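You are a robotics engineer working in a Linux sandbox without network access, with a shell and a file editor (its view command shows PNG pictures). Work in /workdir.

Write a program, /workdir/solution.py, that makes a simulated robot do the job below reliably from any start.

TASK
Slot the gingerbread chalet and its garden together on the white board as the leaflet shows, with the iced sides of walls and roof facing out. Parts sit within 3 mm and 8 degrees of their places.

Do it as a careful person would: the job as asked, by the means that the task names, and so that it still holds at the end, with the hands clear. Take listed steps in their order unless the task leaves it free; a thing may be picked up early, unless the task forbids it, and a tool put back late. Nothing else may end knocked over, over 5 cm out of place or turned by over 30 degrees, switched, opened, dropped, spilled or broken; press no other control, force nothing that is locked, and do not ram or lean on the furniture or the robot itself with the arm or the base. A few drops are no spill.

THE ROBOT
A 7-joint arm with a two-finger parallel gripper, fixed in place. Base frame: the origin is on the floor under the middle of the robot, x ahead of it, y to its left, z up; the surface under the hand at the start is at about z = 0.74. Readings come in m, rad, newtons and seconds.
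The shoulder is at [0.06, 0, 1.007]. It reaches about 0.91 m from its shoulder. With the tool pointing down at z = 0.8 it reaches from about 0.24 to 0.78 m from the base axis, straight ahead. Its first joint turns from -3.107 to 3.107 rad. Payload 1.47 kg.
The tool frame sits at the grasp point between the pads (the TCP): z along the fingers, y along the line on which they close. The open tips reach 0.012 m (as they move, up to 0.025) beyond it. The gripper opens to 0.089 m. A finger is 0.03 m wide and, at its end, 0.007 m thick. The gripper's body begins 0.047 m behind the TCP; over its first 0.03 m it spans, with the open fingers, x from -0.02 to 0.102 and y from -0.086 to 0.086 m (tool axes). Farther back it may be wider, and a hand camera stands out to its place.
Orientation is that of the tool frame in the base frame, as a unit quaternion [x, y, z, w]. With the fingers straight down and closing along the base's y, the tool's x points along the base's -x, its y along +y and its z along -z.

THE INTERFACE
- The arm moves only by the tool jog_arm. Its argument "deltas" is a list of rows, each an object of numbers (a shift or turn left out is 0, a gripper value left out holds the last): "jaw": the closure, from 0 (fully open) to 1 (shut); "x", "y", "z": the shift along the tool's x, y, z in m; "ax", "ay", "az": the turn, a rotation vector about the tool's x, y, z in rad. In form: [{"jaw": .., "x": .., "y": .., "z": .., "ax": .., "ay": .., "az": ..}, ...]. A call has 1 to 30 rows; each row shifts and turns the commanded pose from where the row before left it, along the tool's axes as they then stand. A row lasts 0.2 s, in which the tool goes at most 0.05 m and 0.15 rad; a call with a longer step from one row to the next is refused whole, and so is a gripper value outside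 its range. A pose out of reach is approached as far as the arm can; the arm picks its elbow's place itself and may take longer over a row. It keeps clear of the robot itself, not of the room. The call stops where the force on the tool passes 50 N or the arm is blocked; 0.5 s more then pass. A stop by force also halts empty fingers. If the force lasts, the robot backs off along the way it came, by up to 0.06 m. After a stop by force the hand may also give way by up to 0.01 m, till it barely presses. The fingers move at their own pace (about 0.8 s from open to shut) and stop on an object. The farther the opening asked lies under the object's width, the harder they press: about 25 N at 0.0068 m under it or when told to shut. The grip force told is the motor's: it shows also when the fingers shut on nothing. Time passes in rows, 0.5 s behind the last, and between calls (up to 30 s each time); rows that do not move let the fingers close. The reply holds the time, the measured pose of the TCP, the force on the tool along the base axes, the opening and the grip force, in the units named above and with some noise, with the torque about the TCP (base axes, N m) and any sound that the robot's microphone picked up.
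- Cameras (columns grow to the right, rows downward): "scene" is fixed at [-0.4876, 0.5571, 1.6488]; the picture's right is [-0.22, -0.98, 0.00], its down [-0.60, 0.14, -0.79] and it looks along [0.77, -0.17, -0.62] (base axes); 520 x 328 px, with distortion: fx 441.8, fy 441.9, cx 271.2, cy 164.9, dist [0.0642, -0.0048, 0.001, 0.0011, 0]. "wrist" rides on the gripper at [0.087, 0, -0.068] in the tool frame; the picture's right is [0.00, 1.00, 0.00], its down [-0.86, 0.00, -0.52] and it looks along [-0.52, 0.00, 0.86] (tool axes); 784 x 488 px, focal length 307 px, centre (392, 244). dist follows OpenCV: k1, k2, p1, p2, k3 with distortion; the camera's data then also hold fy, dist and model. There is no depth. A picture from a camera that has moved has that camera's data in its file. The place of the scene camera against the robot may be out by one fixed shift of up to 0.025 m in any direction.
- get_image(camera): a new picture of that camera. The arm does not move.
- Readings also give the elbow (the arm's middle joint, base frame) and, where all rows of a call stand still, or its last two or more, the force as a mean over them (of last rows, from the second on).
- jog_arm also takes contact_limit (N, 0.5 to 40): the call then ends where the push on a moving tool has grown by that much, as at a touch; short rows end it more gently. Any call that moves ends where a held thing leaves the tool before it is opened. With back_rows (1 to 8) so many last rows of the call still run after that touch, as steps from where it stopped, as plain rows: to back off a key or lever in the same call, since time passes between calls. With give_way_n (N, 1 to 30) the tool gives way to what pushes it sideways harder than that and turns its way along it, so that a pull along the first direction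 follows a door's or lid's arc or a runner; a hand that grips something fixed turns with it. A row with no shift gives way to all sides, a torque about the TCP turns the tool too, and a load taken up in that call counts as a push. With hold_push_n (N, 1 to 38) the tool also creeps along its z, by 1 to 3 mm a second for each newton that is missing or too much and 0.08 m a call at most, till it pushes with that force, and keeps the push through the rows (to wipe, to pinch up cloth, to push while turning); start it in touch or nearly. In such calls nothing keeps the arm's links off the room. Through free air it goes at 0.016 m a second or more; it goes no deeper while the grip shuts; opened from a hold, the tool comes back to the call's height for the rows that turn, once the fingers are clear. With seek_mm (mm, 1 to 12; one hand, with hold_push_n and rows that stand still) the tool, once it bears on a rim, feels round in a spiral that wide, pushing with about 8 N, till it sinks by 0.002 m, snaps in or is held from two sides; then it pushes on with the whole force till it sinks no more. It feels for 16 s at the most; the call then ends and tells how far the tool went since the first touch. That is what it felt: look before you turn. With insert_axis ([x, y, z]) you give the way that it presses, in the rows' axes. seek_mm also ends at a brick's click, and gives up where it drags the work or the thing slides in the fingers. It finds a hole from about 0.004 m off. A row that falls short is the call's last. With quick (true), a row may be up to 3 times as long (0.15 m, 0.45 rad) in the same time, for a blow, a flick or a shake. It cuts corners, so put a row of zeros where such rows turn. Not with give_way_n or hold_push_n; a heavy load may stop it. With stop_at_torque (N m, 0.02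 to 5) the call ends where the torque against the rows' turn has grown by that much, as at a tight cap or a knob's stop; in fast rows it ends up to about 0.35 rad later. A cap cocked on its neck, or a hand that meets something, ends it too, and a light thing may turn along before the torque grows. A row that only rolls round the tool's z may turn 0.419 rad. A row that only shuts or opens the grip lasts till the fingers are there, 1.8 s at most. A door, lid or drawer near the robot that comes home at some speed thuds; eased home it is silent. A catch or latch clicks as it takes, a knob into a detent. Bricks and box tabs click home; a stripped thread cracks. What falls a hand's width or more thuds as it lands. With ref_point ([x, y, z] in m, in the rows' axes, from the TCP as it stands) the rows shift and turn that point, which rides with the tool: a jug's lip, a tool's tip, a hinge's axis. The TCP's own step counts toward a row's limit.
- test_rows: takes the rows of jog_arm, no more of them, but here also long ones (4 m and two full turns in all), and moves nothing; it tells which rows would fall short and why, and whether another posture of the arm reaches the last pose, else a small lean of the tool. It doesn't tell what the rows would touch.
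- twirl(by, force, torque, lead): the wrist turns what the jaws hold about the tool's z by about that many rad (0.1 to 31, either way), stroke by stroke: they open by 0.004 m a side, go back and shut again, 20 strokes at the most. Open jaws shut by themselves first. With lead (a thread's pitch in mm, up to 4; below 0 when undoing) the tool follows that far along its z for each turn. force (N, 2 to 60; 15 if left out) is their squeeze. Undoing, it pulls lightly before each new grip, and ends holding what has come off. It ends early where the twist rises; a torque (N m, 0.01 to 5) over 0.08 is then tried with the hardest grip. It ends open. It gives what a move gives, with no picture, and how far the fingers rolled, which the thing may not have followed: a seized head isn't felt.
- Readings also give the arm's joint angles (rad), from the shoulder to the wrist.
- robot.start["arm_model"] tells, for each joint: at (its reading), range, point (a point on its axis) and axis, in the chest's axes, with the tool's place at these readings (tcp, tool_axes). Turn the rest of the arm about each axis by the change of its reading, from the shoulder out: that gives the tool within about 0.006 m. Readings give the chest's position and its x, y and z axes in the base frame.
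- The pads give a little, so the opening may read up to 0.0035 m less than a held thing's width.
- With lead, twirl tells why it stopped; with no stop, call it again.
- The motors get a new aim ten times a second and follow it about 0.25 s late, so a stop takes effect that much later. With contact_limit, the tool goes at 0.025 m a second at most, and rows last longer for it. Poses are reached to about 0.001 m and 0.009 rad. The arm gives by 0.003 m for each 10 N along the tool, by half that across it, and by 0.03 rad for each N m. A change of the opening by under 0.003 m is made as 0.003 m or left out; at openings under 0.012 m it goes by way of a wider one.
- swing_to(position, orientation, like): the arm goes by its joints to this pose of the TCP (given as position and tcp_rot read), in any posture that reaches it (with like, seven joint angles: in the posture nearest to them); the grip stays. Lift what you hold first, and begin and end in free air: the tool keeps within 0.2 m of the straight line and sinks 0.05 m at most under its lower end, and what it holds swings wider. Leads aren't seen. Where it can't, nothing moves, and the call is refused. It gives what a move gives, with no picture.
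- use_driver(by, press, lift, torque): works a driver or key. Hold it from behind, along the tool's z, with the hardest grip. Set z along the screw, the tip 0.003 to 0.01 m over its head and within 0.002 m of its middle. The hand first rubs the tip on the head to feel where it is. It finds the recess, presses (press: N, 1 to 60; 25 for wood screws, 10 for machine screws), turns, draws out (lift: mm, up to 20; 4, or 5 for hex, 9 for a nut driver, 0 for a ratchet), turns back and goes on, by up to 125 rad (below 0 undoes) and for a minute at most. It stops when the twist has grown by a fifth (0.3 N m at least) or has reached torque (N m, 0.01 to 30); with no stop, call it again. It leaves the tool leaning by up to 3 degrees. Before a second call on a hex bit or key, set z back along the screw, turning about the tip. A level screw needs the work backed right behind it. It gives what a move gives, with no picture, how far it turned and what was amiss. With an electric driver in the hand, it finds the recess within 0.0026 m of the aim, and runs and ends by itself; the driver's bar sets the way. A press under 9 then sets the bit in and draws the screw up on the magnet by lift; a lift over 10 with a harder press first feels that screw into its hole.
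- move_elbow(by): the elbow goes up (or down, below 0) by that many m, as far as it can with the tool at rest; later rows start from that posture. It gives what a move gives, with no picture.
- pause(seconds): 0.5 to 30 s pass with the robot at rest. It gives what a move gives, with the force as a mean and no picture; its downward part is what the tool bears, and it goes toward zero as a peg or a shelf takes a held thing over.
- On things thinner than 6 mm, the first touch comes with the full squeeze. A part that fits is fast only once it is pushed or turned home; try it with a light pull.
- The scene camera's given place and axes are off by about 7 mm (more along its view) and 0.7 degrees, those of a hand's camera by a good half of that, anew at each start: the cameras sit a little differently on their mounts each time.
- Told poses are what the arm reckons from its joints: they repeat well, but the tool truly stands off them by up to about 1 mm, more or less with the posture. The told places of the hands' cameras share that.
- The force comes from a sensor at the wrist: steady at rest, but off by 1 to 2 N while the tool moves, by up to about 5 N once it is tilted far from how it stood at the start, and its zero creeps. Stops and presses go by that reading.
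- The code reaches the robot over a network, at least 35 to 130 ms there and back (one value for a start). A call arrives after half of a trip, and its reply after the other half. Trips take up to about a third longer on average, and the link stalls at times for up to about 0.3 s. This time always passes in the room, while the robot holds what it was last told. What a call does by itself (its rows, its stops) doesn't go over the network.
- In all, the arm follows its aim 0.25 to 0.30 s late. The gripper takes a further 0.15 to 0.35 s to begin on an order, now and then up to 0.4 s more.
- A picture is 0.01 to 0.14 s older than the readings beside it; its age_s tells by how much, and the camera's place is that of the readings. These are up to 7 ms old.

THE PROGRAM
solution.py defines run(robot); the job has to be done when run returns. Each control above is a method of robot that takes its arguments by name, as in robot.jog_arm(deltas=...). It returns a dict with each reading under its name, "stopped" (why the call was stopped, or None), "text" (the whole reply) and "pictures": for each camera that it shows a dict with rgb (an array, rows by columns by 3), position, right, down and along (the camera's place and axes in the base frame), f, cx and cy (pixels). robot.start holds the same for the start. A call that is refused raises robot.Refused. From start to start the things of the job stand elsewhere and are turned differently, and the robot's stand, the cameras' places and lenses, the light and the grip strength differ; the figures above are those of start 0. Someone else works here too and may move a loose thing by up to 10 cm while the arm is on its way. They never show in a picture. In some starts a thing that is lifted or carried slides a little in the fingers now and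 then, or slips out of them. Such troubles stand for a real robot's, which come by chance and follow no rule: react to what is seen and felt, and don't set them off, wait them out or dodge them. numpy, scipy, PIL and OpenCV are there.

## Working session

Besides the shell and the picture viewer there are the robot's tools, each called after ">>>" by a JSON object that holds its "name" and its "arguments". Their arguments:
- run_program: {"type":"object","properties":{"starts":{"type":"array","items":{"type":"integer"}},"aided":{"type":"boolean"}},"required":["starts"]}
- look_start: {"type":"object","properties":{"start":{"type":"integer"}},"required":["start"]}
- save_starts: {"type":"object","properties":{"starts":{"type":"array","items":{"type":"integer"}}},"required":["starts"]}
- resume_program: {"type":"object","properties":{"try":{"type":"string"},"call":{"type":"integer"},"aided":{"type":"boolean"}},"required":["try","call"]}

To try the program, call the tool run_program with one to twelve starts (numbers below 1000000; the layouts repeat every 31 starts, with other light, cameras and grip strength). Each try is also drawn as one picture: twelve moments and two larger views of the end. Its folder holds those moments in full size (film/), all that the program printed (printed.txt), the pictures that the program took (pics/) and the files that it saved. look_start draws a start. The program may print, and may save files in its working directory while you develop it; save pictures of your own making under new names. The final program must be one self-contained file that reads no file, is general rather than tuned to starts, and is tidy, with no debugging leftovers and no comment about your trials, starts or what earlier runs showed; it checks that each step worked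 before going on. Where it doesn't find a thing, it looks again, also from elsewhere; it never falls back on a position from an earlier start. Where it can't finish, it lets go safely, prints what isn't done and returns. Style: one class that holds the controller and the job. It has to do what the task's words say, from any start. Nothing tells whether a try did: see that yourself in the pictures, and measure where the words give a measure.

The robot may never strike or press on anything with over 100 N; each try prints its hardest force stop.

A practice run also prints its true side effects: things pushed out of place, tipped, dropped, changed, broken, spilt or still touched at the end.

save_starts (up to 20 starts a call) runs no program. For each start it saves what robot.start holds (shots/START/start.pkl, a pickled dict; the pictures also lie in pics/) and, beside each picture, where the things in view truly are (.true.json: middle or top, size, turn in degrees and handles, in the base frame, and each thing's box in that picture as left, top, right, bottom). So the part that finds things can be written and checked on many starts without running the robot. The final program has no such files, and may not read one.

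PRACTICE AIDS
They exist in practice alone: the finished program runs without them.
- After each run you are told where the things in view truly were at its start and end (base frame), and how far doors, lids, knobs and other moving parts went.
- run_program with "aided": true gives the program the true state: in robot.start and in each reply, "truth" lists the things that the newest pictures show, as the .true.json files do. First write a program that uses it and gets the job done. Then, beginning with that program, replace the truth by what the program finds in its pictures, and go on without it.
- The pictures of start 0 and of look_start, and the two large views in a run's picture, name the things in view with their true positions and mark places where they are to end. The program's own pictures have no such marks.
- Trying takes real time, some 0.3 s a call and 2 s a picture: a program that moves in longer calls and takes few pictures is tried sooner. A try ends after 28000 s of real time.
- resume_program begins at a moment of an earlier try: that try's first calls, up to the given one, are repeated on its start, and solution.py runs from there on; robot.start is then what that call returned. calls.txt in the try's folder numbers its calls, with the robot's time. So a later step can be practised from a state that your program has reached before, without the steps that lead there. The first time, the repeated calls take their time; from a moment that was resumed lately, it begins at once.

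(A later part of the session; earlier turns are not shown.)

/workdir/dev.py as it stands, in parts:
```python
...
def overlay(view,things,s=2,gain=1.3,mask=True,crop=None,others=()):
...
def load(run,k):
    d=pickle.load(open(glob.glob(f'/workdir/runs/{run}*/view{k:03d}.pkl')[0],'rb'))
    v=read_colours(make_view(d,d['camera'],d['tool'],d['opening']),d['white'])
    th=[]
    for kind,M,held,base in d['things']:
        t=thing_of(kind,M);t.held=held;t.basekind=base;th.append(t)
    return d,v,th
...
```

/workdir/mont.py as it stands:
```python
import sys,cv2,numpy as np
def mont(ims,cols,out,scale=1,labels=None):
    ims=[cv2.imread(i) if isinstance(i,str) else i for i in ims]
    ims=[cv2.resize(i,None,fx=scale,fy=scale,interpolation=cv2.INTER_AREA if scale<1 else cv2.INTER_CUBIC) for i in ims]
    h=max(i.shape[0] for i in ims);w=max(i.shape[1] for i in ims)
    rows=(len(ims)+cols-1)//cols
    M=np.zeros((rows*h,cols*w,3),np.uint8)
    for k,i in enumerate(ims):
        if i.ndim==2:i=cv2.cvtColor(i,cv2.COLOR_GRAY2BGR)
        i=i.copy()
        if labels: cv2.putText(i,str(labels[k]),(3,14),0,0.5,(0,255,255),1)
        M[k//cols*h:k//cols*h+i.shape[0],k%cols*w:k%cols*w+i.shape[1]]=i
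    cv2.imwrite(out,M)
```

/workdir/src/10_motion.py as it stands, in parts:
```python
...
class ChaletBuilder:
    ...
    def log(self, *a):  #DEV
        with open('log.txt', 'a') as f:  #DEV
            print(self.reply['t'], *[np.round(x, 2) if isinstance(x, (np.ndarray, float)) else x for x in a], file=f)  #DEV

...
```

```bash
cd /workdir; cat > lg.sh <<'EOF'
#!/bin/bash
# lg.sh RUNGLOB T0 T1 [pattern]
f=$(ls -d /workdir/runs/$1*)/log.txt
awk -v a=$2 -v b=$3 '$1>=a && $1<=b' $f | grep -E "${4:-.}" | sed -E 's/np\.float64//g; s/ +/ /g; s/\[ /[/g' | cut -c1-${W:-150}
EOF
chmod +x lg.sh; ./lg.sh 022_start1 0 2000 'PLAN|DOWN|misfit|PRESS|TROUBLE|EARLY|search|close|slid'
```

```text
38.1 search wall_rack 1.81 [0.39 0.16 0.75]
38.1 search fir_rack 1.85 [0.62 -0.01 0.75]
38.1 search plank 1.85 [0.36 -0.34 0.74]
38.1 search plank 1.55 [0.29 -0.41 0.74]
38.1 search plank 1.54 [0.44 -0.33 0.74]
38.1 search plank 1.54 [0.29 -0.25 0.74]
38.1 search beam 1.9 [0.57 -0.31 0.75]
38.1 search chimney 1.61 [0.55 0.12 0.76]
71.5 close 1.6
71.5 search toadstool 1.61 [0.3 -0.17 0.76]
91.0 close 1.77
91.0 PLAN wall 0.01 0.0 [-0. 0. 0.06 3.14 -0. -0. ] board
174.6 DOWN wall [0. 0.] -1.16 -0.62 short 0.0
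178.7 misfit wall [0.16 -0.36 -0.32 -7.04 -8.51 -2.1 ] 154 [0.98, 0.91, 0.9] err [0.3 -0.8 -0.1] tilt 0 yaw 1.0
178.7 PLAN wall 0.3 0.0 [0. -0. 0.06 0. 3.14 0. ] board
256.4 DOWN wall [0. 0.] -0.76 0.04 short 0.0
260.4 misfit wall [0.68 -0.13 -1.07 -0.32 4.39 -4.96] 153 [0.98, 0.98, 0.87] err [0.8 -0.2 1.2] tilt 0 yaw -179.0
260.4 PLAN gable 0.0 0.0 [0. 0. 0.08 -3.14 0. -0. ] board
400.3 DOWN gable [0. 0.] 0.57 0.71 short 0.0
404.3 misfit gable [-0.08 -0.55 1.05 -0.1 -0.97 0.35] 140 [0.91, 0.9, 0.91, 0.8, 0.75, 0.77, 0.55, 0.55] err [0.7 -0.7 -0.9] tilt 0 yaw -89.0
404.3 PLAN gable 0.0 0.0 [-0. 0. 0.08 -3.14 0. -0. ] board
533.7 DOWN gable [0. 0.] 0.77 0.85 short 0.0
537.5 misfit gable [0.87 -0.13 1.03 -3.02 -1.9 -3.93] 155 [0.91, 0.91, 0.78, 0.77, 0.67, 0.64, 0.47, 0.49] err [1. -1.5 -0.7] tilt 0 yaw 91.0
537.5 PLAN plank 0.0 0.0 [0. 0. 0.03 0. 3.14 0. ] board
609.9 DOWN plank [0. 0.] -1.46 -0.93 short 0.0
614.0 misfit plank [-0.67 -0.63 1.32 6. 24.35 2.37] 176 [0.86, 0.88, 0.88, 0.79] err [-0.1 -1.2 -0.1] tilt 28 yaw 91.0
614.0 PLAN plank 0.0 0.0 [-0. -0. 0.03 0. 3.14 0. ] board
680.3 DOWN plank [0. 0.] -1.09 -0.66 short 0.0
684.2 misfit plank [0.08 0.38 1.27 0.32 19.14 -3.41] 165 [0.84, 0.85, 0.84, 0.76] err [0.5 0.6 0.1] tilt 28 yaw -89.0
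684.2 PLAN plank 3.38 6.0 [-0. 0. 0.03 0. 3.14 0. ] board
737.4 DOWN plank [0. 0.] 6.04 6.42 short 6.0
741.5 misfit plank [-0.25 0.16 0.68 3.24 18.39 0.75] 176 [0.89, 0.89, 0.91, 0.75] err [-0.6 0.2 0.6] tilt 28 yaw -89.0
741.5 PLAN toadstool 0.0 0.0 [0. -0. 0.04 -3.03 0.81 0. ] wall_rack
766.0 slid? [3.820e+00 4.400e-01 -5.340e+00 -7.000e-01 -6.725e+01 4.000e-02] 0.64 0.67 0.07
811.8 slid? [-7.300e-01 -4.400e-01 -1.100e+00 3.260e+00 -5.195e+01 -5.000e-02] 0.89 0.95 0.22
822.4 search wall_rack 1.21 [0.39 0.16 0.75]
837.4 close 1.22
844.1 slid? [-3.54 0.15 3.21 0.06 -25.8 0.08] 0.57 0.76 -0.16
849.2 slid? [2.46 -0.95 -1.46 1.25 -16.82 -0.29] 0.72 0.75 0.07
890.9 slid? [-1.9700e+00 -2.9000e-01 5.4200e+00 -2.4000e-01 -1.4472e+02 -1.3000e-01] 0.62 0.72 -0.1
890.9 TROUBLE the wall_rack is not where it was
941.5 search wall_rack 1.33 [0.39 0.16 0.75]
941.5 PLAN plank 3.38 6.0 [0. 0. 0.03 0. 3.14 0. ] board
992.8 DOWN plank [0. 0.] 5.16 6.63 short 6.0
996.9 misfit plank [0.52 0.13 3.37 -49.68 8.86 0.5 ] 177 [0.86, 0.86, 0.86, 0.78] err [0.2 2.4 -3.4] tilt 45 yaw 91.0
1019.9 PRESSED -2.16
1021.5 misfit plank [-0.89 1. 6.64 -19.41 -16.72 1.23] 117 [0.93, 0.95, 0.93, 0.97] err [0.4 -0.3 1.5] tilt 28 yaw 91.0
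1049.6 PRESSED -1.72
1051.2 misfit plank [-0.96 0.98 6.87 -22.16 -6.12 -1.58] 119 [0.94, 0.94, 0.89, 0.96] err [0.3 -0.1 1.3] tilt 28 yaw 91.0
1081.0 PRESSED -1.8
1082.6 PLAN beam 1.53 0.0 [0. 0. 0.03 3.14 -0. -0. ] board
1137.0 DOWN beam [0. 0.] -1.02 -0.89 short 0.0
1141.2 misfit beam [0.26 0.26 -0.26 18.2 -14.56 -1.72] 160 [0.94, 0.94, 0.79, 0.78] err [0.4 -0. 1.5] tilt 0 yaw -89.0
1141.2 PLAN chimney 0.0 0.0 [-0. 0. 0.04 -2.22 2.22 0. ] board
1159.9 EARLY stopped in row 2: the held thing left the tool; the commanded pose is now the measured one []
1160.9 TROUBLE the chimney slipped out of the fingers
1174.7 search chimney 1.0 [0.55 0.12 0.76]
1193.2 close 1.03
1193.2 PLAN chimney 0.0 0.0 [-0. 0. 0.04 -2.22 2.22 0. ] board
1199.6 EARLY None ['out of reach, approached as far as the arm can: row 19 (row 19: joint 6, 7 at its end (1 is at the shoulder); short by 0.001 m and
1199.6 TROUBLE the arm was stopped on its way
1200.7 PLAN chimney 0.0 0.0 [-0. 0. 0.04 -2.22 2.22 0. ] board
1202.6 EARLY None ['out of reach, approached as far as the arm can: row 2 (row 2: joint 6, 7 at its end (1 is at the shoulder); short by 0.001 m and 0
1202.6 TROUBLE the arm was stopped on its way
1203.6 PLAN chimney 0.0 0.0 [-0. 0. 0.04 -2.22 2.22 0. ] board
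1205.5 EARLY None ['out of reach, approached as far as the arm can: row 2 (row 2: joint 6, 7 at its end (1 is at the shoulder); short by 0.001 m and 0
1205.5 TROUBLE the arm was stopped on its way
1206.6 PLAN chimney 0.0 0.0 [-0. 0. 0.04 -2.22 2.22 0. ] board
1208.5 EARLY None ['out of reach, approached as far as the arm can: row 2 (row 2: joint 6, 7 at its end (1 is at the shoulder); short by 0.001 m and 0
1208.5 TROUBLE the arm was stopped on its way
1209.5 PLAN chimney 0.0 0.0 [-0. 0. 0.04 -2.22 2.22 0. ] board
1211.4 EARLY None ['out of reach, approached as far as the arm can: row 2 (row 2: joint 6, 7 at its end (1 is at the shoulder); short by 0.001 m and 0
```

```bash
cd /workdir && ./lg.sh 022_start6 0 2000 'PLAN|DOWN|misfit|PRESS|TROUBLE|EARLY|search|close|slid'
```

```text
35.9 search wall_rack 1.75 [0.08 0.53 0.75]
35.9 search fir_rack 2.32 [0.38 0.59 0.75]
35.9 search plank 2.2 [0.25 0.23 0.74]
35.9 search plank 2.01 [0.42 0.23 0.74]
35.9 search plank 1.85 [0.39 0.12 0.74]
35.9 search plank 1.76 [0.59 0.35 0.74]
35.9 search beam 0.98 [0.46 0.27 0.75]
69.7 close 1.42
69.7 search chimney 1.84 [0.19 0.73 0.76]
90.6 close 1.5
90.6 search toadstool 1.68 [0.58 0.39 0.77]
112.5 close 1.71
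112.5 PLAN wall 0.12 0.0 [0. 0. 0.06 0. 3.14 0. ] board
180.4 DOWN wall [0. 0.] -0.76 -0.69 short 0.0
184.5 misfit wall [-0.09 0.03 -0.37 -0.54 13.9 3. ] 147 [0.96, 0.9, 0.89] err [0.7 -0. 0.3] tilt 0 yaw -136.0
184.5 PLAN wall 0.49 0.0 [-0. 0. 0.06 3.14 -0. 0. ] board
249.8 DOWN wall [0. 0.] 0.17 -0.11 short 0.0
253.9 misfit wall [0.1 0.02 -0.28 -0.43 0.75 0.75] 150 [0.97, 0.98, 0.82] err [-0.8 0.1 0.8] tilt 0 yaw 44.0
253.9 PLAN gable 0.0 0.0 [0. 0. 0.08 0. 3.14 0. ] board
380.1 slid? [0.09 0.26 -0.49 2.12 -1.09 1.93] 0.9 0.69 -0.06
380.1 DOWN gable [0. 0.] 0.12 -0.38 short 0.0
384.4 misfit gable [-1.2 -0.42 1.29 -3.7 9.01 9.63] 158 [0.91, 0.91, 0.79, 0.74, 0.66, 0.67, 0.54, 0.53] err [0.4 0.3 -0.6] tilt 0 yaw -46.0
384.4 PLAN gable 0.01 0.0 [0. 0. 0.08 0. 3.14 0. ] board
483.3 DOWN gable [0. 0.] 26.43 26.28 short 0.0
560.6 DOWN gable [1. 0.] 0.45 0.15 short 0.0
564.5 misfit gable [0.16 0.08 1.15 -3.06 -1.07 -0.04] 172 [0.9, 0.9, 0.91, 0.74, 0.7, 0.69, 0.56, 0.53] err [0.4 0.3 0. ] tilt 0 yaw 133.0
564.5 PLAN plank 0.0 0.0 [0. -0. 0.03 0. 3.14 0. ] board
635.8 DOWN plank [0. 0.] 2.18 2.32 short 0.0
639.9 misfit plank [-0.6 -0.9 1.08 -4.88 24.69 1.8 ] 176 [0.94, 0.91, 0.84, 0.83] err [0.3 -1.2 -0.2] tilt 28 yaw -46.0
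639.9 PLAN plank 0.0 0.0 [0. 0. 0.03 -3.14 0. 0. ] board
697.8 DOWN plank [0. 0.] -0.84 -0.53 short 0.0
701.9 misfit plank [-0.02 -0.54 0.98 4.84 -17.57 -1.72] 160 [0.93, 0.92, 0.92, 0.82] err [-0.1 0.6 0.4] tilt 28 yaw -46.0
701.9 PLAN plank 3.17 6.0 [-0. 0. 0.03 -3.14 0. 0. ] board
750.9 DOWN plank [0. 0.] 4.92 4.49 short 6.0
755.4 misfit plank [0.26 -0.12 0.14 2.57 -11.85 -0.65] 172 [0.94, 0.93, 0.84, 0.71] err [-0.1 -0.7 0.4] tilt 28 yaw -47.0
755.4 PLAN toadstool 0.07 0.0 [-0. 0. 0.04 1.2 2.9 0. ] wall_rack
789.8 slid? [-5.77 0.34 5.73 1.4 -27.82 0.06] 0.84 0.86 0.46
794.7 slid? [1.37 -0.05 -1.54 0.78 -5.98 0.12] 0.73 0.86 0.29
808.1 search wall_rack 1.3 [0.08 0.53 0.75]
815.0 slid? [0.29 0.09 -0.3 0.58 -0.84 -0.05] 0.76 0.76 0.34
820.2 slid? [-2.44 0.03 2.86 1.7 15.89 -0.04] 0.74 0.81 0.27
820.2 TROUBLE the wall_rack is not where it was
879.4 search wall_rack 1.54 [0.08 0.53 0.75]
879.4 PLAN toadstool 0.06 0.0 [0. -0. 0.04 -1.2 -2.9 -0. ] wall_rack
886.4 TROUBLE the toadstool is not where it was
905.0 search toadstool 0.85 [0.53 0.36 0.75]
924.6 close 1.61
924.6 PLAN plank 3.18 6.0 [-0. 0. 0.03 -3.14 0. 0. ] board
971.6 DOWN plank [0. 0.] 5.09 5.1 short 6.0
975.8 misfit plank [-0.5 0.12 -0.24 6.31 -21.38 0.11] 172 [0.88, 0.87, 0.78, 0.78] err [0.6 0.2 1.2] tilt 28 yaw 134.0
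975.8 PLAN beam 1.5 0.0 [0. 0. 0.03 3.14 -0. 0. ] board
1033.8 DOWN beam [0. 0.] -1.08 -0.57 short 0.0
1037.9 misfit beam [-0.06 0.2 -0.55 13.38 -11.38 -4.02] 167 [0.96, 0.96, 0.88, 0.81] err [0.4 -0.2 1.9] tilt 0 yaw 133.0
1037.9 PLAN chimney 1.86 0.0 [0. 0. 0.04 2.13 2.13 0.19] board
1090.0 DOWN chimney [0. 0.] 5.6 5.91 short 0.0
1104.4 DOWN chimney [1. 0.] 5.17 5.46 short 0.0
1122.2 DOWN chimney [-1. 0.] 4.7 4.88 short 0.0
1126.3 misfit chimney [0.19 -1.91 6.27 5.72 25.65 1.16] 129 [0.53, 0.67, 0.69] err [14.9 14.9 1.6] tilt 86 yaw 43.0
1158.6 PRESSED -1.79
1160.3 misfit chimney [-0.15 0.96 -0.11 26.45 -28.7 0.14] 91 [0.39, 0.37, 0.36] err [15.3 14.8 0.9] tilt 86 yaw 43.0
1177.2 misfit chimney [2. -1.2 6.07 35.67 35.71 23.2 ] 400 [0.51, 0.52, 0.52] err [15.3 14.8 0.9] tilt 86 yaw 43.0
1177.2 TROUBLE the chimney is not where it was
1220.9 EARLY None ["out of reach, approached as far as the arm can: row 10 (row 10: the arm would meet the robot's body; short by 0.01 m and 0.017 rad
1220.9 TROUBLE the arm was stopped on its way
1223.4 EARLY None ["out of reach, approached as far as the arm can: row 4 (row 4: the arm would meet the robot's body; short by 0.016 m and 0.035 rad)
1223.4 TROUBLE the arm was stopped on its way
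1243.8 EARLY None ["out of reach, approached as far as the arm can: row 10 (row 10: the arm would meet the robot's body; short by 0.011 m and 0.017 ra
1243.8 TROUBLE the arm was stopped on its way
1246.5 EARLY None ["out of reach, approached as far as the arm can: row 4 (row 4: the arm would meet the robot's body; short by 0.009 m and 0.017 rad)
1246.5 TROUBLE the arm was stopped on its way
1267.7 EARLY None ["out of reach, approached as far as the arm can: row 10 (row 10: the arm would meet the robot's body; short by 0.011 m and 0.017 ra
```

```bash
cd /workdir && ./lg.sh 022_start1 975 1025 | head -40; ./lg.sh 022_start1 1141 1162
```

```text
977.9 creep 8.93 [0.2 0.06 0.03] [0. 0. 0.] 3.7
978.8 creep 8.37 [-0. -0.68 -0.36] [-0.08 -0.11 0.1 ] 3.8
979.6 creep 8.42 [0.1 -0.4 -0.21] [0.02 -0.11 0.1 ] 4.1
980.4 creep 8.9 [0.2 0.58 0.31] [-0.18 -0.01 0. ] 3.5
981.2 creep 7.42 [-0.21 0.37 0.2 ] [-0.18 -0.11 0. ] 3.8
982.0 creep 7.64 [-0.21 0.37 0.2 ] [0.02 -0.21 0. ] 3.8
982.9 creep 7.64 [-0.21 0.37 0.2 ] [-0.08 -0.11 0. ] 4.5
983.7 creep 6.15 [-0.31 -0.23 -0.12] [0.02 -0.11 0.1 ] 4.1
984.5 creep 6.33 [-0.21 -0.12 -0.06] [-0.08 -0.11 0.1 ] 4.3
985.4 creep 5.22 [-0.12 0.3 0.16] [0.12 -0.01 0.1 ] 4.5
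986.2 creep 3.42 [0.37 -0.25 -0.13] [0.02 0.09 0.3 ] 4.5
987.0 creep 3.65 [-0.63 -0.06 -0.03] [0.02 0.09 0.1 ] 3.5
987.8 creep 3.42 [0.27 -0.25 -0.13] [-0.08 -0.01 0.2 ] 3.7
988.6 creep 3.42 [0.27 -0.25 -0.13] [0.02 -0.01 0.1 ] 3.9
989.5 creep 2.44 [0.46 0.21 0.11] [-0.18 -0.21 0.1 ] 4.6
990.3 creep 1.8 [-0.04 -0.49 -0.26] [0.02 -0.01 0.2 ] 4.3
991.1 creep 2.54 [0.36 0.37 0.19] [-0.08 0.09 0.2 ] 4.1
991.9 creep 1.05 [0.05 -0.23 -0.12] [-0.08 -0.01 0.3 ] 3.9
992.8 creep 0.16 [-0.05 -0.01 -0.01] [-0.08 0.59 1.1 ] 3.5
992.8 view 78
992.8 grip [-0.51 0.33 -0.2 1.38 -3.36 3.26] 133 0.91 0.91 -0.26
992.8 track board [0.05 -0.07 0.06 -0.42 0.71 0.35] 612 0.73 -0.29
992.8 anchor [0.07 -0.11 -1.06 0.53 0.89 3.19] 94 0.87
992.8 held err [0.4 0.1 0.4] tilt 28 yaw 91.0 board err [0.5 -0.9 1.3] tilt 0 yaw -89.0 to go [-0.31 -0.13 6.63 2.87 3.77 -5.61]
992.8 DOWN plank [0. 0.] 5.16 6.63 short 6.0
996.9 view 79
996.9 track board [-0.14 -0.44 -0.19 3.7 4.26 1.48] 928 0.76 0.16
996.9 anchor [0.05 -0.14 -0.7 -0.57 2.79 -1.52] 123 0.75
996.9 misfit plank [0.52 0.13 3.37 -49.68 8.86 0.5 ] 177 [0.86, 0.86, 0.86, 0.78] err [0.2 2.4 -3.4] tilt 45 yaw 91.0
1006.7 creep 9.11 [-0.03 -0.08 -0.04] [0. 0. 0.] 22.5
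1007.5 creep 9.11 [-0.03 -0.08 -0.04] [-0.07 -0.06 -0.11] 22.4
1008.3 creep 7.85 [-0.14 -0.28 -0.15] [0.03 -0.46 0.59] 22.7
1009.1 creep 7.46 [-0.35 0. 0. ] [0.03 -0.26 1.29] 23.2
1010.0 creep 6.88 [-0.55 -0.22 -0.11] [-0.17 -1.16 1.89] 22.6
1010.8 creep 5.18 [0.13 -0.01 -0.01] [0.43 -0.06 -0.01] 22.7
1011.6 creep 3.37 [-0.29 -0.55 -0.3 ] [0.23 -0.06 0.09] 22.7
1012.4 creep 4.12 [-0.18 0.49 0.27] [0.23 -0.06 0.09] 22.8
1013.3 creep 4.08 [-0.18 0.41 0.23] [0.23 -0.06 0.19] 22.8
1014.1 creep 3.22 [0.71 -0.78 -0.43] [0.13 -0.16 -0.01] 22.3
1014.9 creep 3.2 [-0.09 0.83 0.45] [0.13 0.24 -0.01] 22.8
1141.2 view 87
1141.2 track board [0.07 0.06 0.04 -0. 0.36 1.52] 1037 0.79 0.05
1141.2 anchor [0.24 0. 0.12 -1.44 3.84 0.89] 92 0.82
1141.2 misfit beam [0.26 0.26 -0.26 18.2 -14.56 -1.72] 160 [0.94, 0.94, 0.79, 0.78] err [0.4 -0. 1.5] tilt 0 yaw -89.0
1141.2 PLAN chimney 0.0 0.0 [-0. 0. 0.04 -2.22 2.22 0. ] board
1146.0 view 88
1146.0 track chimney [0.21 -0.16 -0.45 0.37 -0.36 8.75] 129 0.8 1.27
1146.0 pick err [0.2 0.1 -0.7] tilt 0 yaw 111.0
1150.2 view 89
1150.2 track chimney [-0.79 1.78 -1.43 0.31 -0.31 5.71] 140 0.92 1.73
1150.2 pick err [-0.6 1.9 -2.1] tilt 0 yaw 111.0
1154.4 creep 3.07 [-0.2 0.3 0. ] [0. 0. 0.] 0.1
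1155.2 creep 1.87 [-0.1 0.3 0. ] [0.06 -0.04 0.01] 0.1
1156.0 creep 0.97 [-0.1 0.2 0. ] [-0.04 0.06 0.21] 0.1
1156.8 creep 1.07 [-0.1 0.2 0. ] [0.26 -0.04 0.31] 0.0
1157.7 creep -0.23 [-0. 0.3 0. ] [0.06 -0.14 0.31] 0.0
1158.9 clasp 19.2 18.7 [0.26 0.47 -0.19]
1159.9 EARLY stopped in row 2: the held thing left the tool; the commanded pose is now the measured one []
1160.9 TROUBLE the chimney slipped out of the fingers
```

```bash
cd /workdir && ./lg.sh 022_start6 1040 1127 | grep -v anchor
```

```text
1042.5 view 93
1042.5 track chimney [-0.13 -0.66 -0.69 -0.77 0.02 -9.35] 92 0.88 1.26
1042.5 pick err [0.3 -0.2 -0.7] tilt 0 yaw 87.0
1046.7 view 94
1046.7 track chimney [0.23 -0.59 -1.36 -2.23 0.08 -5.89] 129 0.77 1.06
1046.7 pick err [0.5 -0.8 -2. ] tilt 0 yaw 87.0
1050.9 creep 2.77 [-0.33 -0.5 0. ] [0. 0. 0.] 0.1
1051.7 creep 2.77 [0.57 -0.2 0. ] [0.03 -0.1 0.03] 0.0
1052.6 creep 2.67 [-0.73 0.6 0. ] [-0.27 -0.2 0.03] 0.1
1053.4 creep 1.57 [-0.63 0.3 0. ] [-0.07 -0.3 0.23] 0.1
1054.2 creep 1.67 [0.57 -0.3 0. ] [0.03 0. 0.23] 0.0
1055.0 creep 1.47 [-0.83 0.6 0. ] [0.23 0.2 0.03] 0.0
1055.8 creep 1.67 [-0.73 0.6 0. ] [0.03 0.1 0.33] 0.1
1056.7 creep 0.47 [0.57 -0.3 0. ] [-0.27 -0.2 0.23] 0.0
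1057.5 creep 0.67 [0.57 -0.3 0. ] [-0.07 -0.2 0.43] 0.1
1058.3 creep 0.57 [0.57 -0.3 0. ] [-0.27 -0.1 0.23] 0.1
1059.1 creep -0.53 [-0.73 0.6 0. ] [0.13 -0.2 0.33] 0.0
1061.2 clasp 20.4 2.3 [0.35 -0.49 -0.95]
1066.3 view 95
1066.3 grip [-1.25 -0.08 0.24 3.78 1.48 -0.1 ] 75 0.96 0.77 -0.0
1066.3 track board [-0.05 0.03 0.08 1.03 -0.88 0.06] 898 0.89 -0.04
1066.3 held err [-1.5 -1.1 -2.3] tilt 1 yaw 44.0 board err [0.1 -0. 1.2] tilt 0 yaw -47.0 to go [0.29 -0.83 32.01 -7.53 3.82 4.26]
1067.6 view 96
1067.6 grip [-1.22 -0.06 0.2 4.11 1.35 -0.09] 75 0.96 0.74 0.01
1067.6 track board [0.01 0.08 0.05 0.43 -0.38 -0.34] 901 0.86 0.02
1067.6 held err [-1.7 -1.2 -2.5] tilt 1 yaw 44.0 board err [0.1 0.1 1.2] tilt 0 yaw -47.0 to go [-0.5 -0.37 24.88 -9.24 4.29 6.29]
1071.9 creep 14.5 [-0.3 -0.13 -0. ] [0. 0. 0.] 1.7
1072.7 creep 14.3 [0.5 0.37 0. ] [0.07 -0.2 0. ] 2.0
1073.5 creep 14.59 [-0.6 0.07 -0. ] [-0.03 -0.1 0. ] 1.9
1074.4 creep 14.49 [-0.5 0.07 -0. ] [-0.13 -0.1 0.2 ] 2.4
1075.2 creep 13.1 [0.61 0.47 0. ] [-0.03 0. -0.2 ] 2.3
1076.0 creep 13.39 [-0.49 -0.03 -0. ] [-0.03 -0.2 0. ] 1.5
1076.8 creep 13.4 [-0.39 -0.03 -0. ] [-0.03 0. -0.1 ] 1.9
1077.7 creep 12.4 [0.51 0.57 0. ] [-0.23 -0.1 0.1 ] 2.1
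1078.5 creep 12.39 [-0.49 0.07 -0. ] [-0.13 0. -0.3 ] 2.2
1079.3 creep 12.2 [0.01 -1.23 0. ] [-0.13 -0.2 -0.3 ] 1.4
1080.1 creep 11.2 [0.02 -1.03 0. ] [-0.13 -0.1 0. ] 1.9
1080.9 creep 11.1 [0.02 0.47 -0. ] [-0.33 0.1 0.1 ] 2.1
1081.7 creep 11.4 [0.52 0.37 0. ] [-0.33 0.3 0.1 ] 1.7
1082.6 creep 10.1 [0.62 0.37 0. ] [-0.23 0.2 -0.1 ] 1.5
1083.4 creep 10.0 [-0.38 -0.03 -0. ] [-0.13 0.2 0.2 ] 2.1
1084.2 creep 8.69 [-0.47 0.06 -0. ] [-0.13 0.1 -0.1 ] 2.0
1085.0 creep 8.79 [-0.47 -0.04 -0. ] [-0.13 0.3 0. ] 1.8
1085.8 creep 8.9 [1.13 -0.74 0.01] [0.07 -0.1 0. ] 2.1
1086.7 creep 8.0 [1.03 -0.54 0. ] [0.17 0.1 -0.2 ] 2.1
1087.5 creep 7.7 [-0.37 0.16 -0. ] [0.07 0. 0.2 ] 1.6
1088.3 creep 7.7 [-0.27 0.06 -0. ] [0.17 -0.1 0.2 ] 1.7
1089.1 creep 6.8 [-0.16 0.06 -0. ] [0.07 0. 0.1 ] 2.1
1090.0 creep 6.6 [-0.16 -0.24 -0. ] [-0.23 0.2 1.8 ] 2.1
1090.0 view 97
1090.0 grip [-1.12 0.14 -0.16 1.62 1.74 0.32] 77 0.96 0.74 0.0
1090.0 track board [0.01 -0.1 -0.1 -0.69 0.14 -0.52] 904 0.85 0.1
1090.0 held err [-1.6 -1.1 -2.6] tilt 0 yaw 43.0 board err [0.1 -0. 1.1] tilt 0 yaw -47.0 to go [0.12 0.51 5.91 2.67 -1.58 -3.3 ]
1090.0 DOWN chimney [0. 0.] 5.6 5.91 short 0.0
1091.4 view 98
1091.4 grip [-0.24 -0.01 0.29 2.77 3.79 -0.77] 78 0.95 0.74 0.0
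1091.4 track board [-0.07 -0.05 0.15 0.73 -0.31 0.45] 890 0.88 0.1
1091.4 held err [-1.3 -1.6 -2.9] tilt 1 yaw 43.0 board err [0.1 -0.1 1.3] tilt 0 yaw -47.0 to go [-0.05 -0.09 15.43 5.08 0.58 -2.68]
1094.6 creep 14.87 [0.2 -0.03 0. ] [0. 0. 0.] 1.8
1095.4 creep 13.87 [0.31 -0.23 0. ] [-0.28 -0.34 -0.09] 2.1
1096.2 creep 12.87 [0.31 -0.33 0. ] [0.12 -0.34 0.01] 1.6
1097.0 creep 12.87 [0.21 0.47 0. ] [0.62 -0.84 0.11] 2.3
1097.9 creep 12.77 [0.07 -0.06 0. ] [0.12 -0.24 0.21] 2.4
1098.7 creep 12.77 [0.07 -0.06 0. ] [0.12 -0.24 0.21] 2.2
1099.5 creep 11.57 [0.07 0.04 0. ] [0.02 -0.04 0.21] 1.7
1100.3 creep 10.47 [0.18 -0.06 0. ] [-0.08 0.06 0.41] 2.4
1101.2 creep 9.57 [0.18 0.14 0. ] [-0.38 0.06 0.11] 2.2
1102.0 creep 8.47 [0.19 0.04 0. ] [-0.08 -0.24 0.21] 2.3
1102.8 creep 7.47 [0.09 0.24 0. ] [-0.18 0.06 0.31] 1.5
1103.6 creep 6.37 [0.1 0.24 0. ] [0.12 0.06 0.71] 1.6
1104.4 creep 6.17 [0.1 -0.06 0. ] [-0.28 -0.14 2.21] 2.4
1104.4 view 99
1104.4 grip [-0.33 0.11 0.16 0.78 5.67 0.38] 77 0.96 0.78 0.03
1104.4 track board [0.14 0.03 -0.3 -0.08 -0.25 -0.9 ] 907 0.85 0.06
1104.4 held err [-1.5 -1.6 -3.4] tilt 0 yaw 43.0 board err [0.2 -0. 1. ] tilt 0 yaw -47.0 to go [0.38 0.3 5.46 0.09 2.61 -3.83]
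1104.4 DOWN chimney [1. 0.] 5.17 5.46 short 0.0
1105.9 view 100
1105.9 grip [-0.1 -0.03 0.03 0.36 5.53 -0.67] 78 0.93 0.74 0.02
1105.9 track board [0.02 -0.08 0.13 0.09 0.77 1.01] 899 0.88 0.02
1105.9 held err [-1.7 -2.4 -2.7] tilt 1 yaw 43.0 board err [0.2 -0.1 1.1] tilt 0 yaw -47.0 to go [0.77 -0.33 16.73 5.17 2.42 -4.05]
1109.0 creep 15.3 [-0.16 0.3 -0. ] [0. 0. 0.] 2.3
1109.9 creep 14.1 [0.04 0.4 0. ] [-0.16 0.12 0.28] 1.5
1110.7 creep 12.9 [-0.25 0.4 -0. ] [-0.06 0.22 0.08] 2.1
1111.5 creep 13.0 [-0.25 0.3 -0. ] [-0.06 0.52 0.08] 1.6
1112.3 creep 13.0 [0.25 -0.45 0. ] [-0.46 0.42 0.08] 2.0
1113.1 creep 13.0 [-0.33 0.4 -0. ] [-0.56 0.22 0.08] 1.5
1114.0 creep 12.2 [-0.13 0.4 -0. ] [-0.26 0.22 -0.02] 1.9
1114.8 creep 11.0 [-0.22 0.2 -0. ] [-0.16 0.12 0.08] 2.3
1115.6 creep 11.1 [-0.22 0.2 -0. ] [-0.26 0.12 0.28] 2.0
1116.4 creep 9.9 [-0.12 0.5 -0. ] [-0.16 0.12 0.08] 1.6
1117.2 creep 10.0 [0.18 -0.7 0. ] [-0.06 0.42 -0.12] 2.3
1118.1 creep 8.6 [-0.22 0.4 -0. ] [-0.16 0.12 0.28] 2.3
1118.9 creep 8.7 [-0.12 0.2 -0. ] [-0.16 0.12 0.08] 2.0
1119.7 creep 7.8 [-0.31 0.2 -0. ] [-0.06 -0.08 0.28] 2.1
1120.5 creep 6.8 [-0.31 0.3 -0. ] [0.04 0.02 0.08] 1.7
1121.3 creep 5.9 [-0.31 0.2 -0. ] [0.04 0.22 1.08] 2.0
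1122.2 creep 5.7 [-0.3 0.1 -0. ] [-0.06 0.02 2.18] 2.0
1122.2 view 101
1122.2 grip [-0.33 0.02 -0.06 -0.85 5.56 0.35] 77 0.95 0.79 0.09
1122.2 track board [-0.21 0.06 -0.09 -0.84 0.01 -1. ] 908 0.85 0.06
1122.2 held err [-1.9 -2.3 -3.8] tilt 1 yaw 44.0 board err [0. -0.1 1. ] tilt 0 yaw -47.0 to go [-0.66 -0.44 4.88 5.45 2.02 4.4 ]
1122.2 DOWN chimney [-1. 0.] 4.7 4.88 short 0.0
1126.3 view 102
1126.3 track board [0.17 0.34 -0.01 1.54 -0.24 2.03] 1066 0.81 -0.1
1126.3 misfit chimney [0.19 -1.91 6.27 5.72 25.65 1.16] 129 [0.53, 0.67, 0.69] err [14.9 14.9 1.6] tilt 86 yaw 43.0
```

```bash
cd /workdir && python3 -c "
from dev import *
ims=[]
for k,m in ((94,1),(94,0),(97,1),(97,0),(102,0),(103,0)):
    d,v,th=load('022_start6',k);im=overlay(v,th if m else [],3,1.5,mask=False);ims.append(im[150*3:400*3,290*3:500*3])
mont(ims,3,'v/a.png',1)
"
```

```text
(no output)
```

View /workdir/v/a.png

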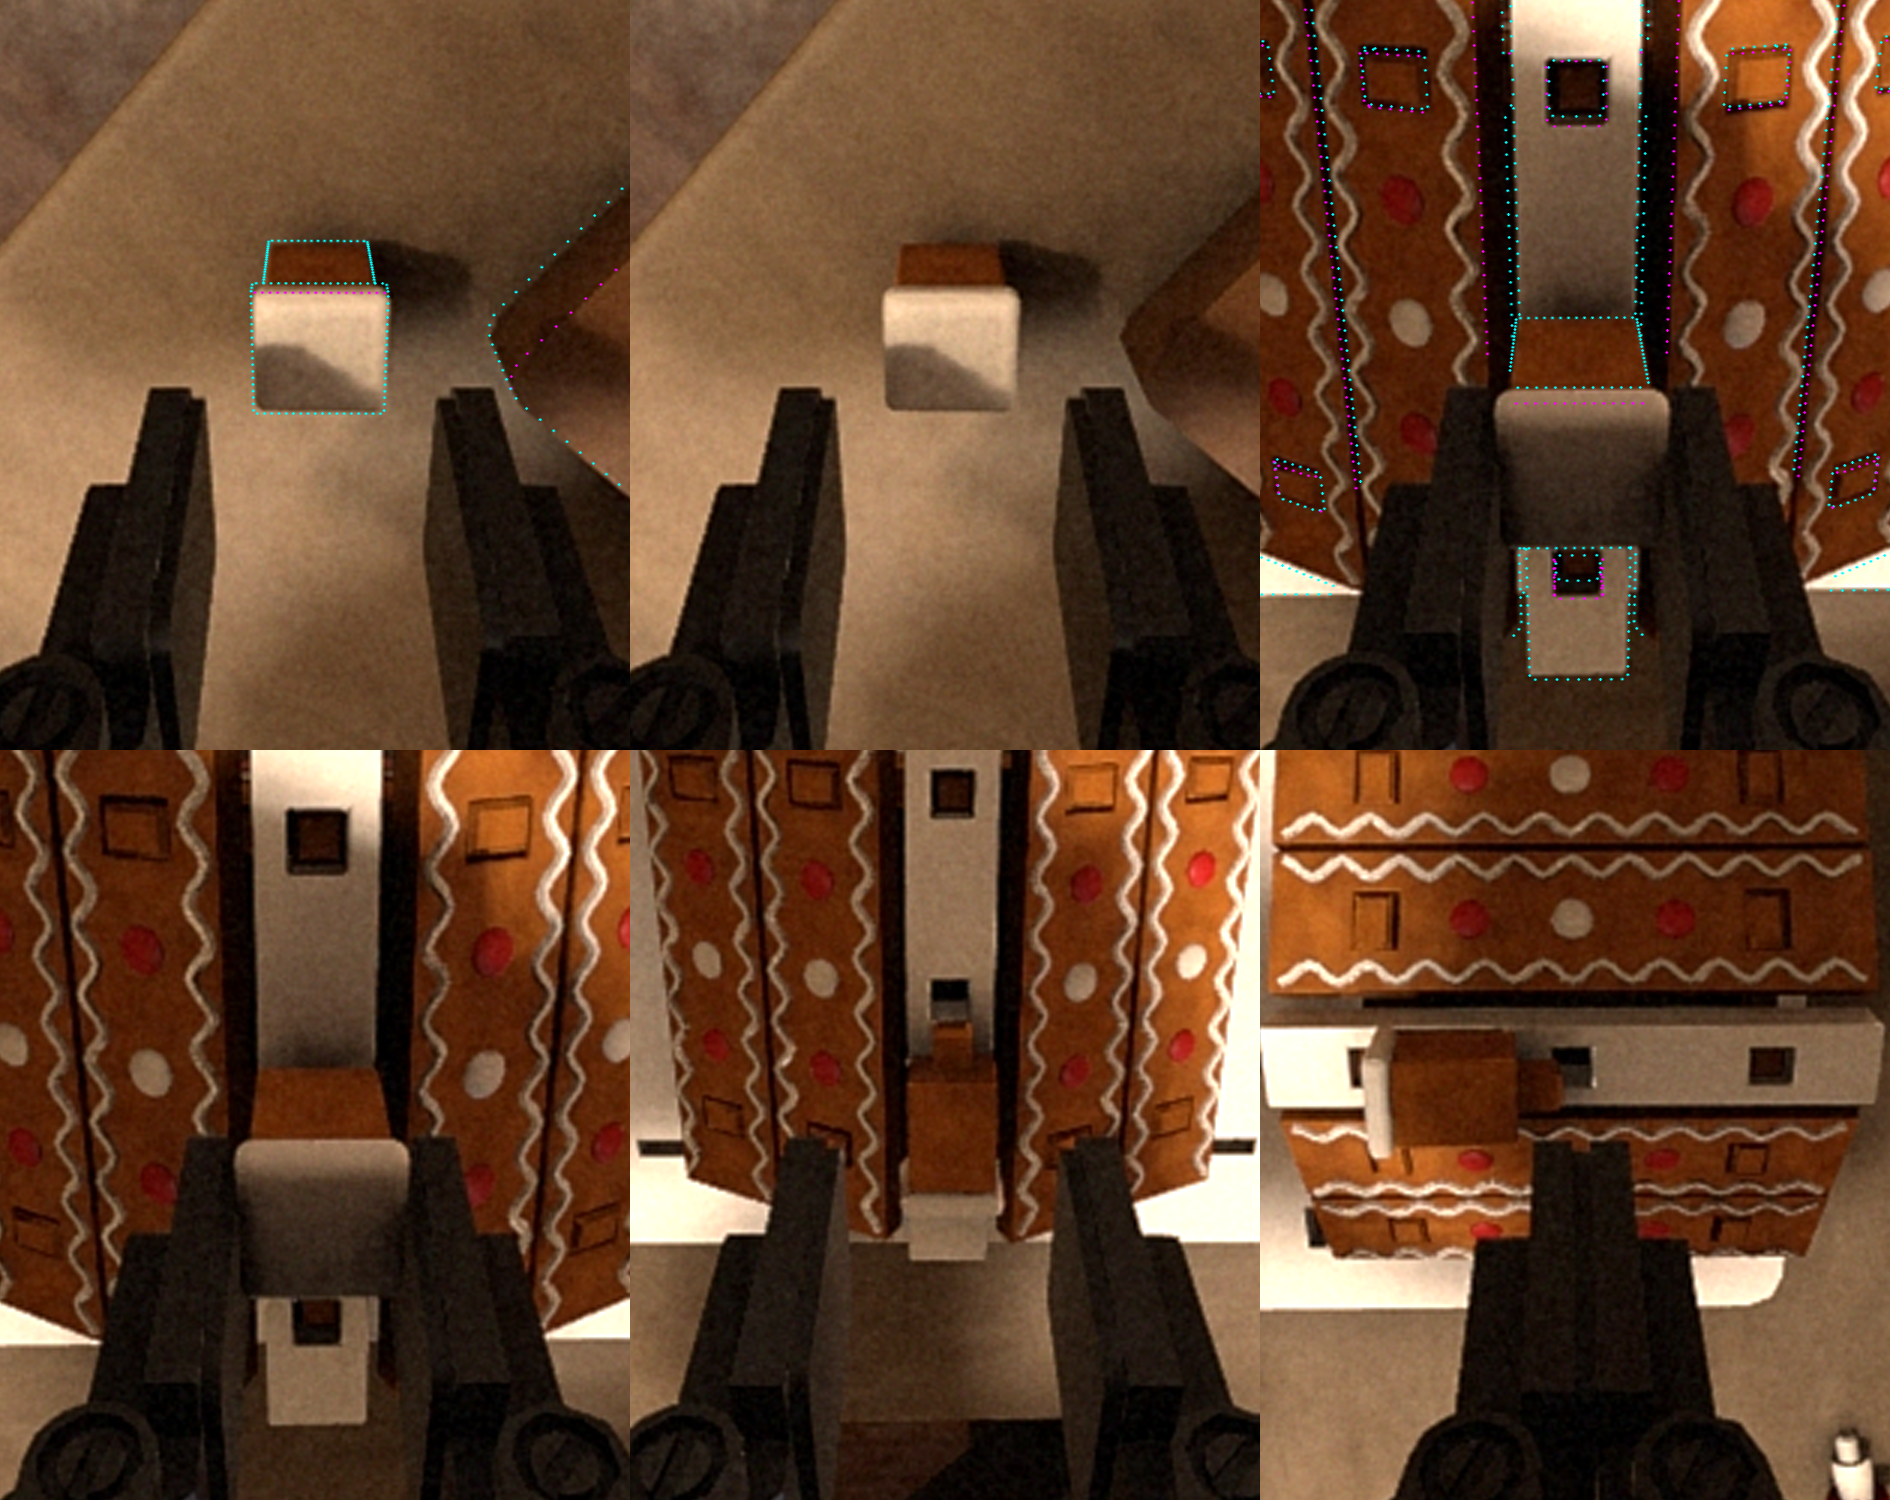

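```bash
cd /workdir && for r in 022_start1 022_start6; do ./lg.sh $r 0 2000 'PLAN|clasp' | awk '{ if ($2=="PLAN") printf "\n%s: ", $3; else printf "%s/%s ", $3, $4 }'; done; echo; for r in runs/01[789]* runs/020*; do echo $r; grep -E '^[0-9.]+ (wall|gable|side|plank|beam|chimney|toadstool|red|white|fir)' $r/log.txt | cut -c1-150 | head -24; done
```

```text
wall: 8.0/2.5 8.0/1.3 8.0/1.2 8.0/0.1 8.0/0.1 7.6/3.0 
wall: 8.0/2.0 8.0/0.8 8.0/0.6 8.0/0.6 8.0/0.1 7.6/3.5 
gable: 8.0/2.1 8.0/0.7 8.0/0.3 8.0/0.0 8.0/0.0 7.6/3.5 
gable: 8.0/1.5 8.0/0.8 8.0/0.8 8.0/0.4 8.0/0.0 7.6/3.5 
plank: 30.0/3.3 
plank: 30.0/3.2 
plank: 30.0/2.5 
toadstool: 25.2/2.0 
plank: 30.0/3.6 
beam: 18.1/4.9 
chimney: 19.2/18.7 
chimney: 
chimney: 
chimney: 
chimney: 
chimney: 
wall: 8.0/2.3 8.0/1.1 8.0/0.4 8.0/0.1 8.0/0.1 8.0/3.7 
wall: 8.0/1.3 8.0/0.6 8.0/0.4 8.0/0.0 7.6/4.5 
gable: 8.0/1.6 8.0/0.8 8.0/0.1 8.0/0.1 8.0/0.1 8.0/3.6 
gable: 8.0/1.4 8.0/0.9 8.0/0.0 8.0/0.2 8.0/0.1 8.0/3.0 
plank: 30.0/3.7 
plank: 30.4/3.4 
plank: 30.0/3.5 
toadstool: 25.2/1.7 25.2/2.5 
toadstool: 
plank: 30.0/4.2 
beam: 18.1/5.4 
chimney: 20.4/2.3 
runs/017_start1
249.3 red-dotted fir half 35 0.75:6.0/3.7/1.2s 0.75:6.0/0.1/1.3s 1:5.6/5.2/1.2s 1:5.2/2.1/2.0s 1:5.2/1.4/1.8s 1.25:5.2/4.8/1.4s 1.25:5.2/4.5/1.2s 1.25
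302.1 white-dotted fir half 13 0.75:6.0/0.2/1.4s 0.75:6.0/0.1/1.3s 1:5.6/4.9/1.4s 1:5.2/2.0/1.9s 1:5.2/1.7/2.1s 1.25:5.2/4.8/1.2s 1.25:5.2/5.0/1.2s 1.
runs/017_start20
229.9 red-dotted fir half 35 0.75:6.1/0.1/1.1s 0.75:6.1/0.1/1.0s 1:6.1/4.7/1.2s 1:5.6/5.4/1.4s 1:5.6/5.3/1.0s 1.25:5.6/5.6/1.1s 1.25:5.6/5.6/1.0s 1.25
279.5 white-dotted fir half 13 0.75:6.1/0.1/1.2s 0.75:6.1/0.0/1.2s 1:6.1/4.5/1.2s 1:6.1/4.9/1.2s 1:6.1/5.2/1.2s 1.25:6.1/5.7/1.2s 1.25:6.1/5.5/1.3s 1.
runs/018_start20
runs/019_start3
runs/019_start5
runs/020_start2
46.9 plank 2 3.9 2.8 4.1 2.8 3.7 3.1 4.7 3.0 4.4 2.6
70.4 plank 2.6 4.1 4.0 4.5 4.0 4.7 5.0 4.5 4.8 4.0 4.5
108.6 chimney 1.8 2.8 2.5 2.7 2.1 2.1 2.7 2.2 2.5 2.3 1.9
133.4 chimney 2.4 4.0 2.5 2.8 8.0 4.1 2.9 3.6 2.3 4.0 2.9
171.5 toadstool 2 0.1 0.1 0.0 0.0 0.1 0.0 0.0 0.0 0.2 0.1
195.6 toadstool 2.6 0.1 0.1 0.1 0.0 0.1 0.0 0.0 0.0 0.0 0.2
runs/020_start30
44.5 plank 2 3.7 6.1 4.3 5.6 3.8 6.2 3.7 5.8 3.8 5.6
69.2 plank 2.6 5.8 5.1 4.9 5.7 5.8 5.6 5.1 5.4 5.4 5.7
103.9 chimney 1.8 3.4 2.6 2.4 2.8 2.7 2.6 2.5 3.1 2.1 2.5
133.4 chimney 2.4 4.4 5.2 3.6 6.0 3.9 3.6 3.8 5.8 3.9 6.5
175.4 toadstool 2 2.8 2.9 3.0 2.7 2.6 2.2 2.8 2.8 2.8 2.9
201.9 toadstool 2.6 23.8 3.3 2.6 2.9 2.7 2.7 2.2 2.7 3.1 2.5
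```

```bash
cd /workdir && python3 -c "
from dev import *
for k in (89,90,91,92,93):
    d,v,th=load('022_start1',k)
    for t in d['truth'] or []:
        if 'chimney' in t['name']: print(k,{a:b for a,b in t.items() if a!='name'})
"; ./lg.sh 022_start1 741 892 'view|grip|slid|track|held|pick|clasp|DOWN'; W=400 ./lg.sh 022_start1 1199 1200; W=400 ./lg.sh 022_start6 1177 1221
```

```text
89 {'centre': [0.545, 0.115, 0.759], 'size': [0.021, 0.021, 0.038], 'yaw': 111.0, 'tilt': 0, 'foot_top_z': [0.74, 0.778]}
90 {'centre': [0.545, 0.115, 0.759], 'size': [0.021, 0.021, 0.038], 'yaw': 111.0, 'tilt': 1, 'foot_top_z': [0.74, 0.778]}
91 {'centre': [0.545, 0.115, 0.759], 'size': [0.021, 0.021, 0.038], 'yaw': 111.0, 'tilt': 0, 'foot_top_z': [0.74, 0.778]}
92 {'centre': [0.545, 0.115, 0.759], 'size': [0.021, 0.021, 0.038], 'yaw': 111.0, 'tilt': 0, 'foot_top_z': [0.74, 0.778]}
93 {'centre': [0.545, 0.115, 0.759], 'size': [0.021, 0.021, 0.038], 'yaw': 111.0, 'tilt': 0, 'foot_top_z': [0.74, 0.778]}
741.5 view 56
741.5 track board [0.08 -0.03 -0.02 1.88 -4.16 -1.91] 909 0.75 0.1
746.5 view 57
746.5 track toadstool [-0.04 -0.15 0.05 -0.12 -0.11 -0.62] 39 0.83 1.28
746.5 pick err [0.2 -0.5 -1.7] tilt 0 yaw -85.0
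750.9 view 58
750.9 track toadstool [-0.1 0.58 0.29 0.5 0.14 0.03] 50 0.77 1.22
750.9 pick err [0.1 0.1 -1.4] tilt 0 yaw -85.0
760.7 clasp 25.2 2.0 [0.23 0.29 -0.33]
766.0 view 59
766.0 grip [-0.36 0.26 -0.22 -0.5 -0.14 -0.06] 43 0.43 0.33 0.16
766.0 slid? [3.820e+00 4.400e-01 -5.340e+00 -7.000e-01 -6.725e+01 4.000e-02] 0.64 0.67 0.07
766.0 track wall_rack [-0.09 0.2 -0.36 1.8 0.89 0.52] 338 0.8 0.86
766.0 held err [1.8 -3.1 3.4] tilt 0 yaw -95.0 board ? to go [3.08 -0.24 127.25 36.9 62.27 -3.12]
771.3 view 60
771.3 grip [0.07 -0.01 -0.01 -0.02 0.9 0.03] 41 0.75 0.81 0.06
771.3 track wall_rack [-0.08 -0.09 0.22 -1.44 1.37 1.02] 260 0.84 0.73
771.3 held err [1.8 -2.8 3.9] tilt 4 yaw -95.0 board ? to go [0.38 1.2 27.4 9.99 3.12 -3.72]
811.8 view 61
811.8 grip [-0.57 -0.3 -0.46 2.42 -0.99 -0. ] 35 0.61 0.56 0.09
811.8 slid? [-7.300e-01 -4.400e-01 -1.100e+00 3.260e+00 -5.195e+01 -5.000e-02] 0.89 0.95 0.22
811.8 track wall_rack [-0.24 -0.04 0.13 0.28 0.89 0.67] 208 0.83 0.46
814.6 view 62
818.5 view 63
822.4 view 64
829.5 view 65
833.5 view 66
837.4 view 67
844.1 view 68
844.1 grip [0.49 -0.87 0.11 1.24 0.56 -0.17] 37 0.68 0.67 0.13
844.1 slid? [-3.54 0.15 3.21 0.06 -25.8 0.08] 0.57 0.76 -0.16
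844.1 track wall_rack [0.3 -0.22 0.18 2.08 -0.86 -0.32] 362 0.82 0.92
844.1 held err [1.5 -2. 2.4] tilt 7 yaw -91.0 board ? to go [1.59 1.92 121.62 2.51 0.97 2.15]
849.2 view 69
849.2 grip [0.67 -0.88 0.2 2.25 0.59 -0.04] 36 0.69 0.76 0.25
849.2 slid? [2.46 -0.95 -1.46 1.25 -16.82 -0.29] 0.72 0.75 0.07
849.2 track wall_rack [-0.36 0.28 -0.18 0.52 -0.82 1. ] 264 0.85 0.77
849.2 held err [1.6 -2. 2.5] tilt 7 yaw -91.0 board ? to go [0.78 2.4 27.9 1.96 1.56 1.81]
890.9 view 70
890.9 grip [-0.63 -0.1 -0.58 0.25 0.97 -0.05] 29 0.44 0.47 0.21
890.9 slid? [-1.9700e+00 -2.9000e-01 5.4200e+00 -2.4000e-01 -1.4472e+02 -1.3000e-01] 0.62 0.72 -0.1
890.9 track wall_rack [0.32 -0.15 0.04 0.28 0.59 0.1 ] 207 0.84 0.46
1199.6 EARLY None ['out of reach, approached as far as the arm can: row 19 (row 19: joint 6, 7 at its end (1 is at the shoulder); short by 0.001 m and 0.052 rad)']
1199.6 TROUBLE the arm was stopped on its way
1177.2 view 106
1177.2 misfit chimney [2. -1.2 6.07 35.67 35.71 23.2 ] 400 [0.51, 0.52, 0.52] err [15.3 14.8 0.9] tilt 86 yaw 43.0
1177.2 TROUBLE the chimney is not where it was
1184.8 view 107
1191.1 view 108
1196.8 view 109
1203.8 view 110
1207.6 view 111
1214.2 view 112
1217.1 view 113
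1220.9 EARLY None ["out of reach, approached as far as the arm can: row 10 (row 10: the arm would meet the robot's body; short by 0.01 m and 0.017 rad)"]
1220.9 TROUBLE the arm was stopped on its way
```

```bash
cd /workdir && python3 -c "
from dev import *
ims=[]
for k,m in ((58,1),(58,0),(59,0),(60,1),(60,0),(61,0)):
    d,v,th=load('022_start1',k);im=overlay(v,th if m else [],3.5,1.6,mask=False);ims.append(im[int(190*3.5):int(370*3.5),int(310*3.5):int(480*3.5)])
mont(ims,3,'v/a.png',1)
"; ./lg.sh 022_start1 771 812 creep | awk 'NR%2==0' | tail -16
```

```text
786.3 creep 12.77 [0.33 -0.64 -0. ] [-0.28 -0.01 -0.14] 1.9
787.9 creep 12.67 [-0.77 0.56 0. ] [-0.18 -0.01 -0.14] 1.4
789.6 creep 11.77 [0.13 -0.63 -0. ] [-0.08 0.09 -0.04] 1.9
791.2 creep 10.57 [0.53 0.17 0. ] [-0.08 -0.11 -0.04] 2.3
792.9 creep 10.67 [0.23 -0.83 -0. ] [0.12 0.09 -0.04] 1.3
794.5 creep 9.37 [0.44 0.57 0. ] [0.02 -0.01 -0.14] 1.9
796.2 creep 9.37 [-0.76 -0.23 -0. ] [-0.18 -0.11 -0.14] 2.2
797.8 creep 9.37 [0.44 0.47 0. ] [0.02 0.09 0.06] 1.5
799.5 creep 8.17 [-0.86 -0.23 -0. ] [-0.18 -0.21 -0.14] 1.6
801.1 creep 7.17 [0.24 -0.53 -0. ] [0.22 0.09 -0.14] 1.9
802.8 creep 6.87 [-0.56 -0.02 -0. ] [-0.28 -0.21 -0.14] 1.5
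804.4 creep 5.87 [0.24 -0.22 -0. ] [0.32 -0.11 -0.04] 1.8
806.1 creep 5.17 [0.34 -0.42 -0. ] [0.42 0.09 0.86] 1.8
807.7 creep 4.07 [0.28 -0.51 -0. ] [0.52 -0.11 1.16] 1.6
809.4 creep 2.97 [-0.26 0.51 0. ] [-0.48 -0.01 0.76] 1.4
811.0 creep 2.97 [0.41 1.29 0. ] [-0.08 -0.01 0.16] 1.3
```

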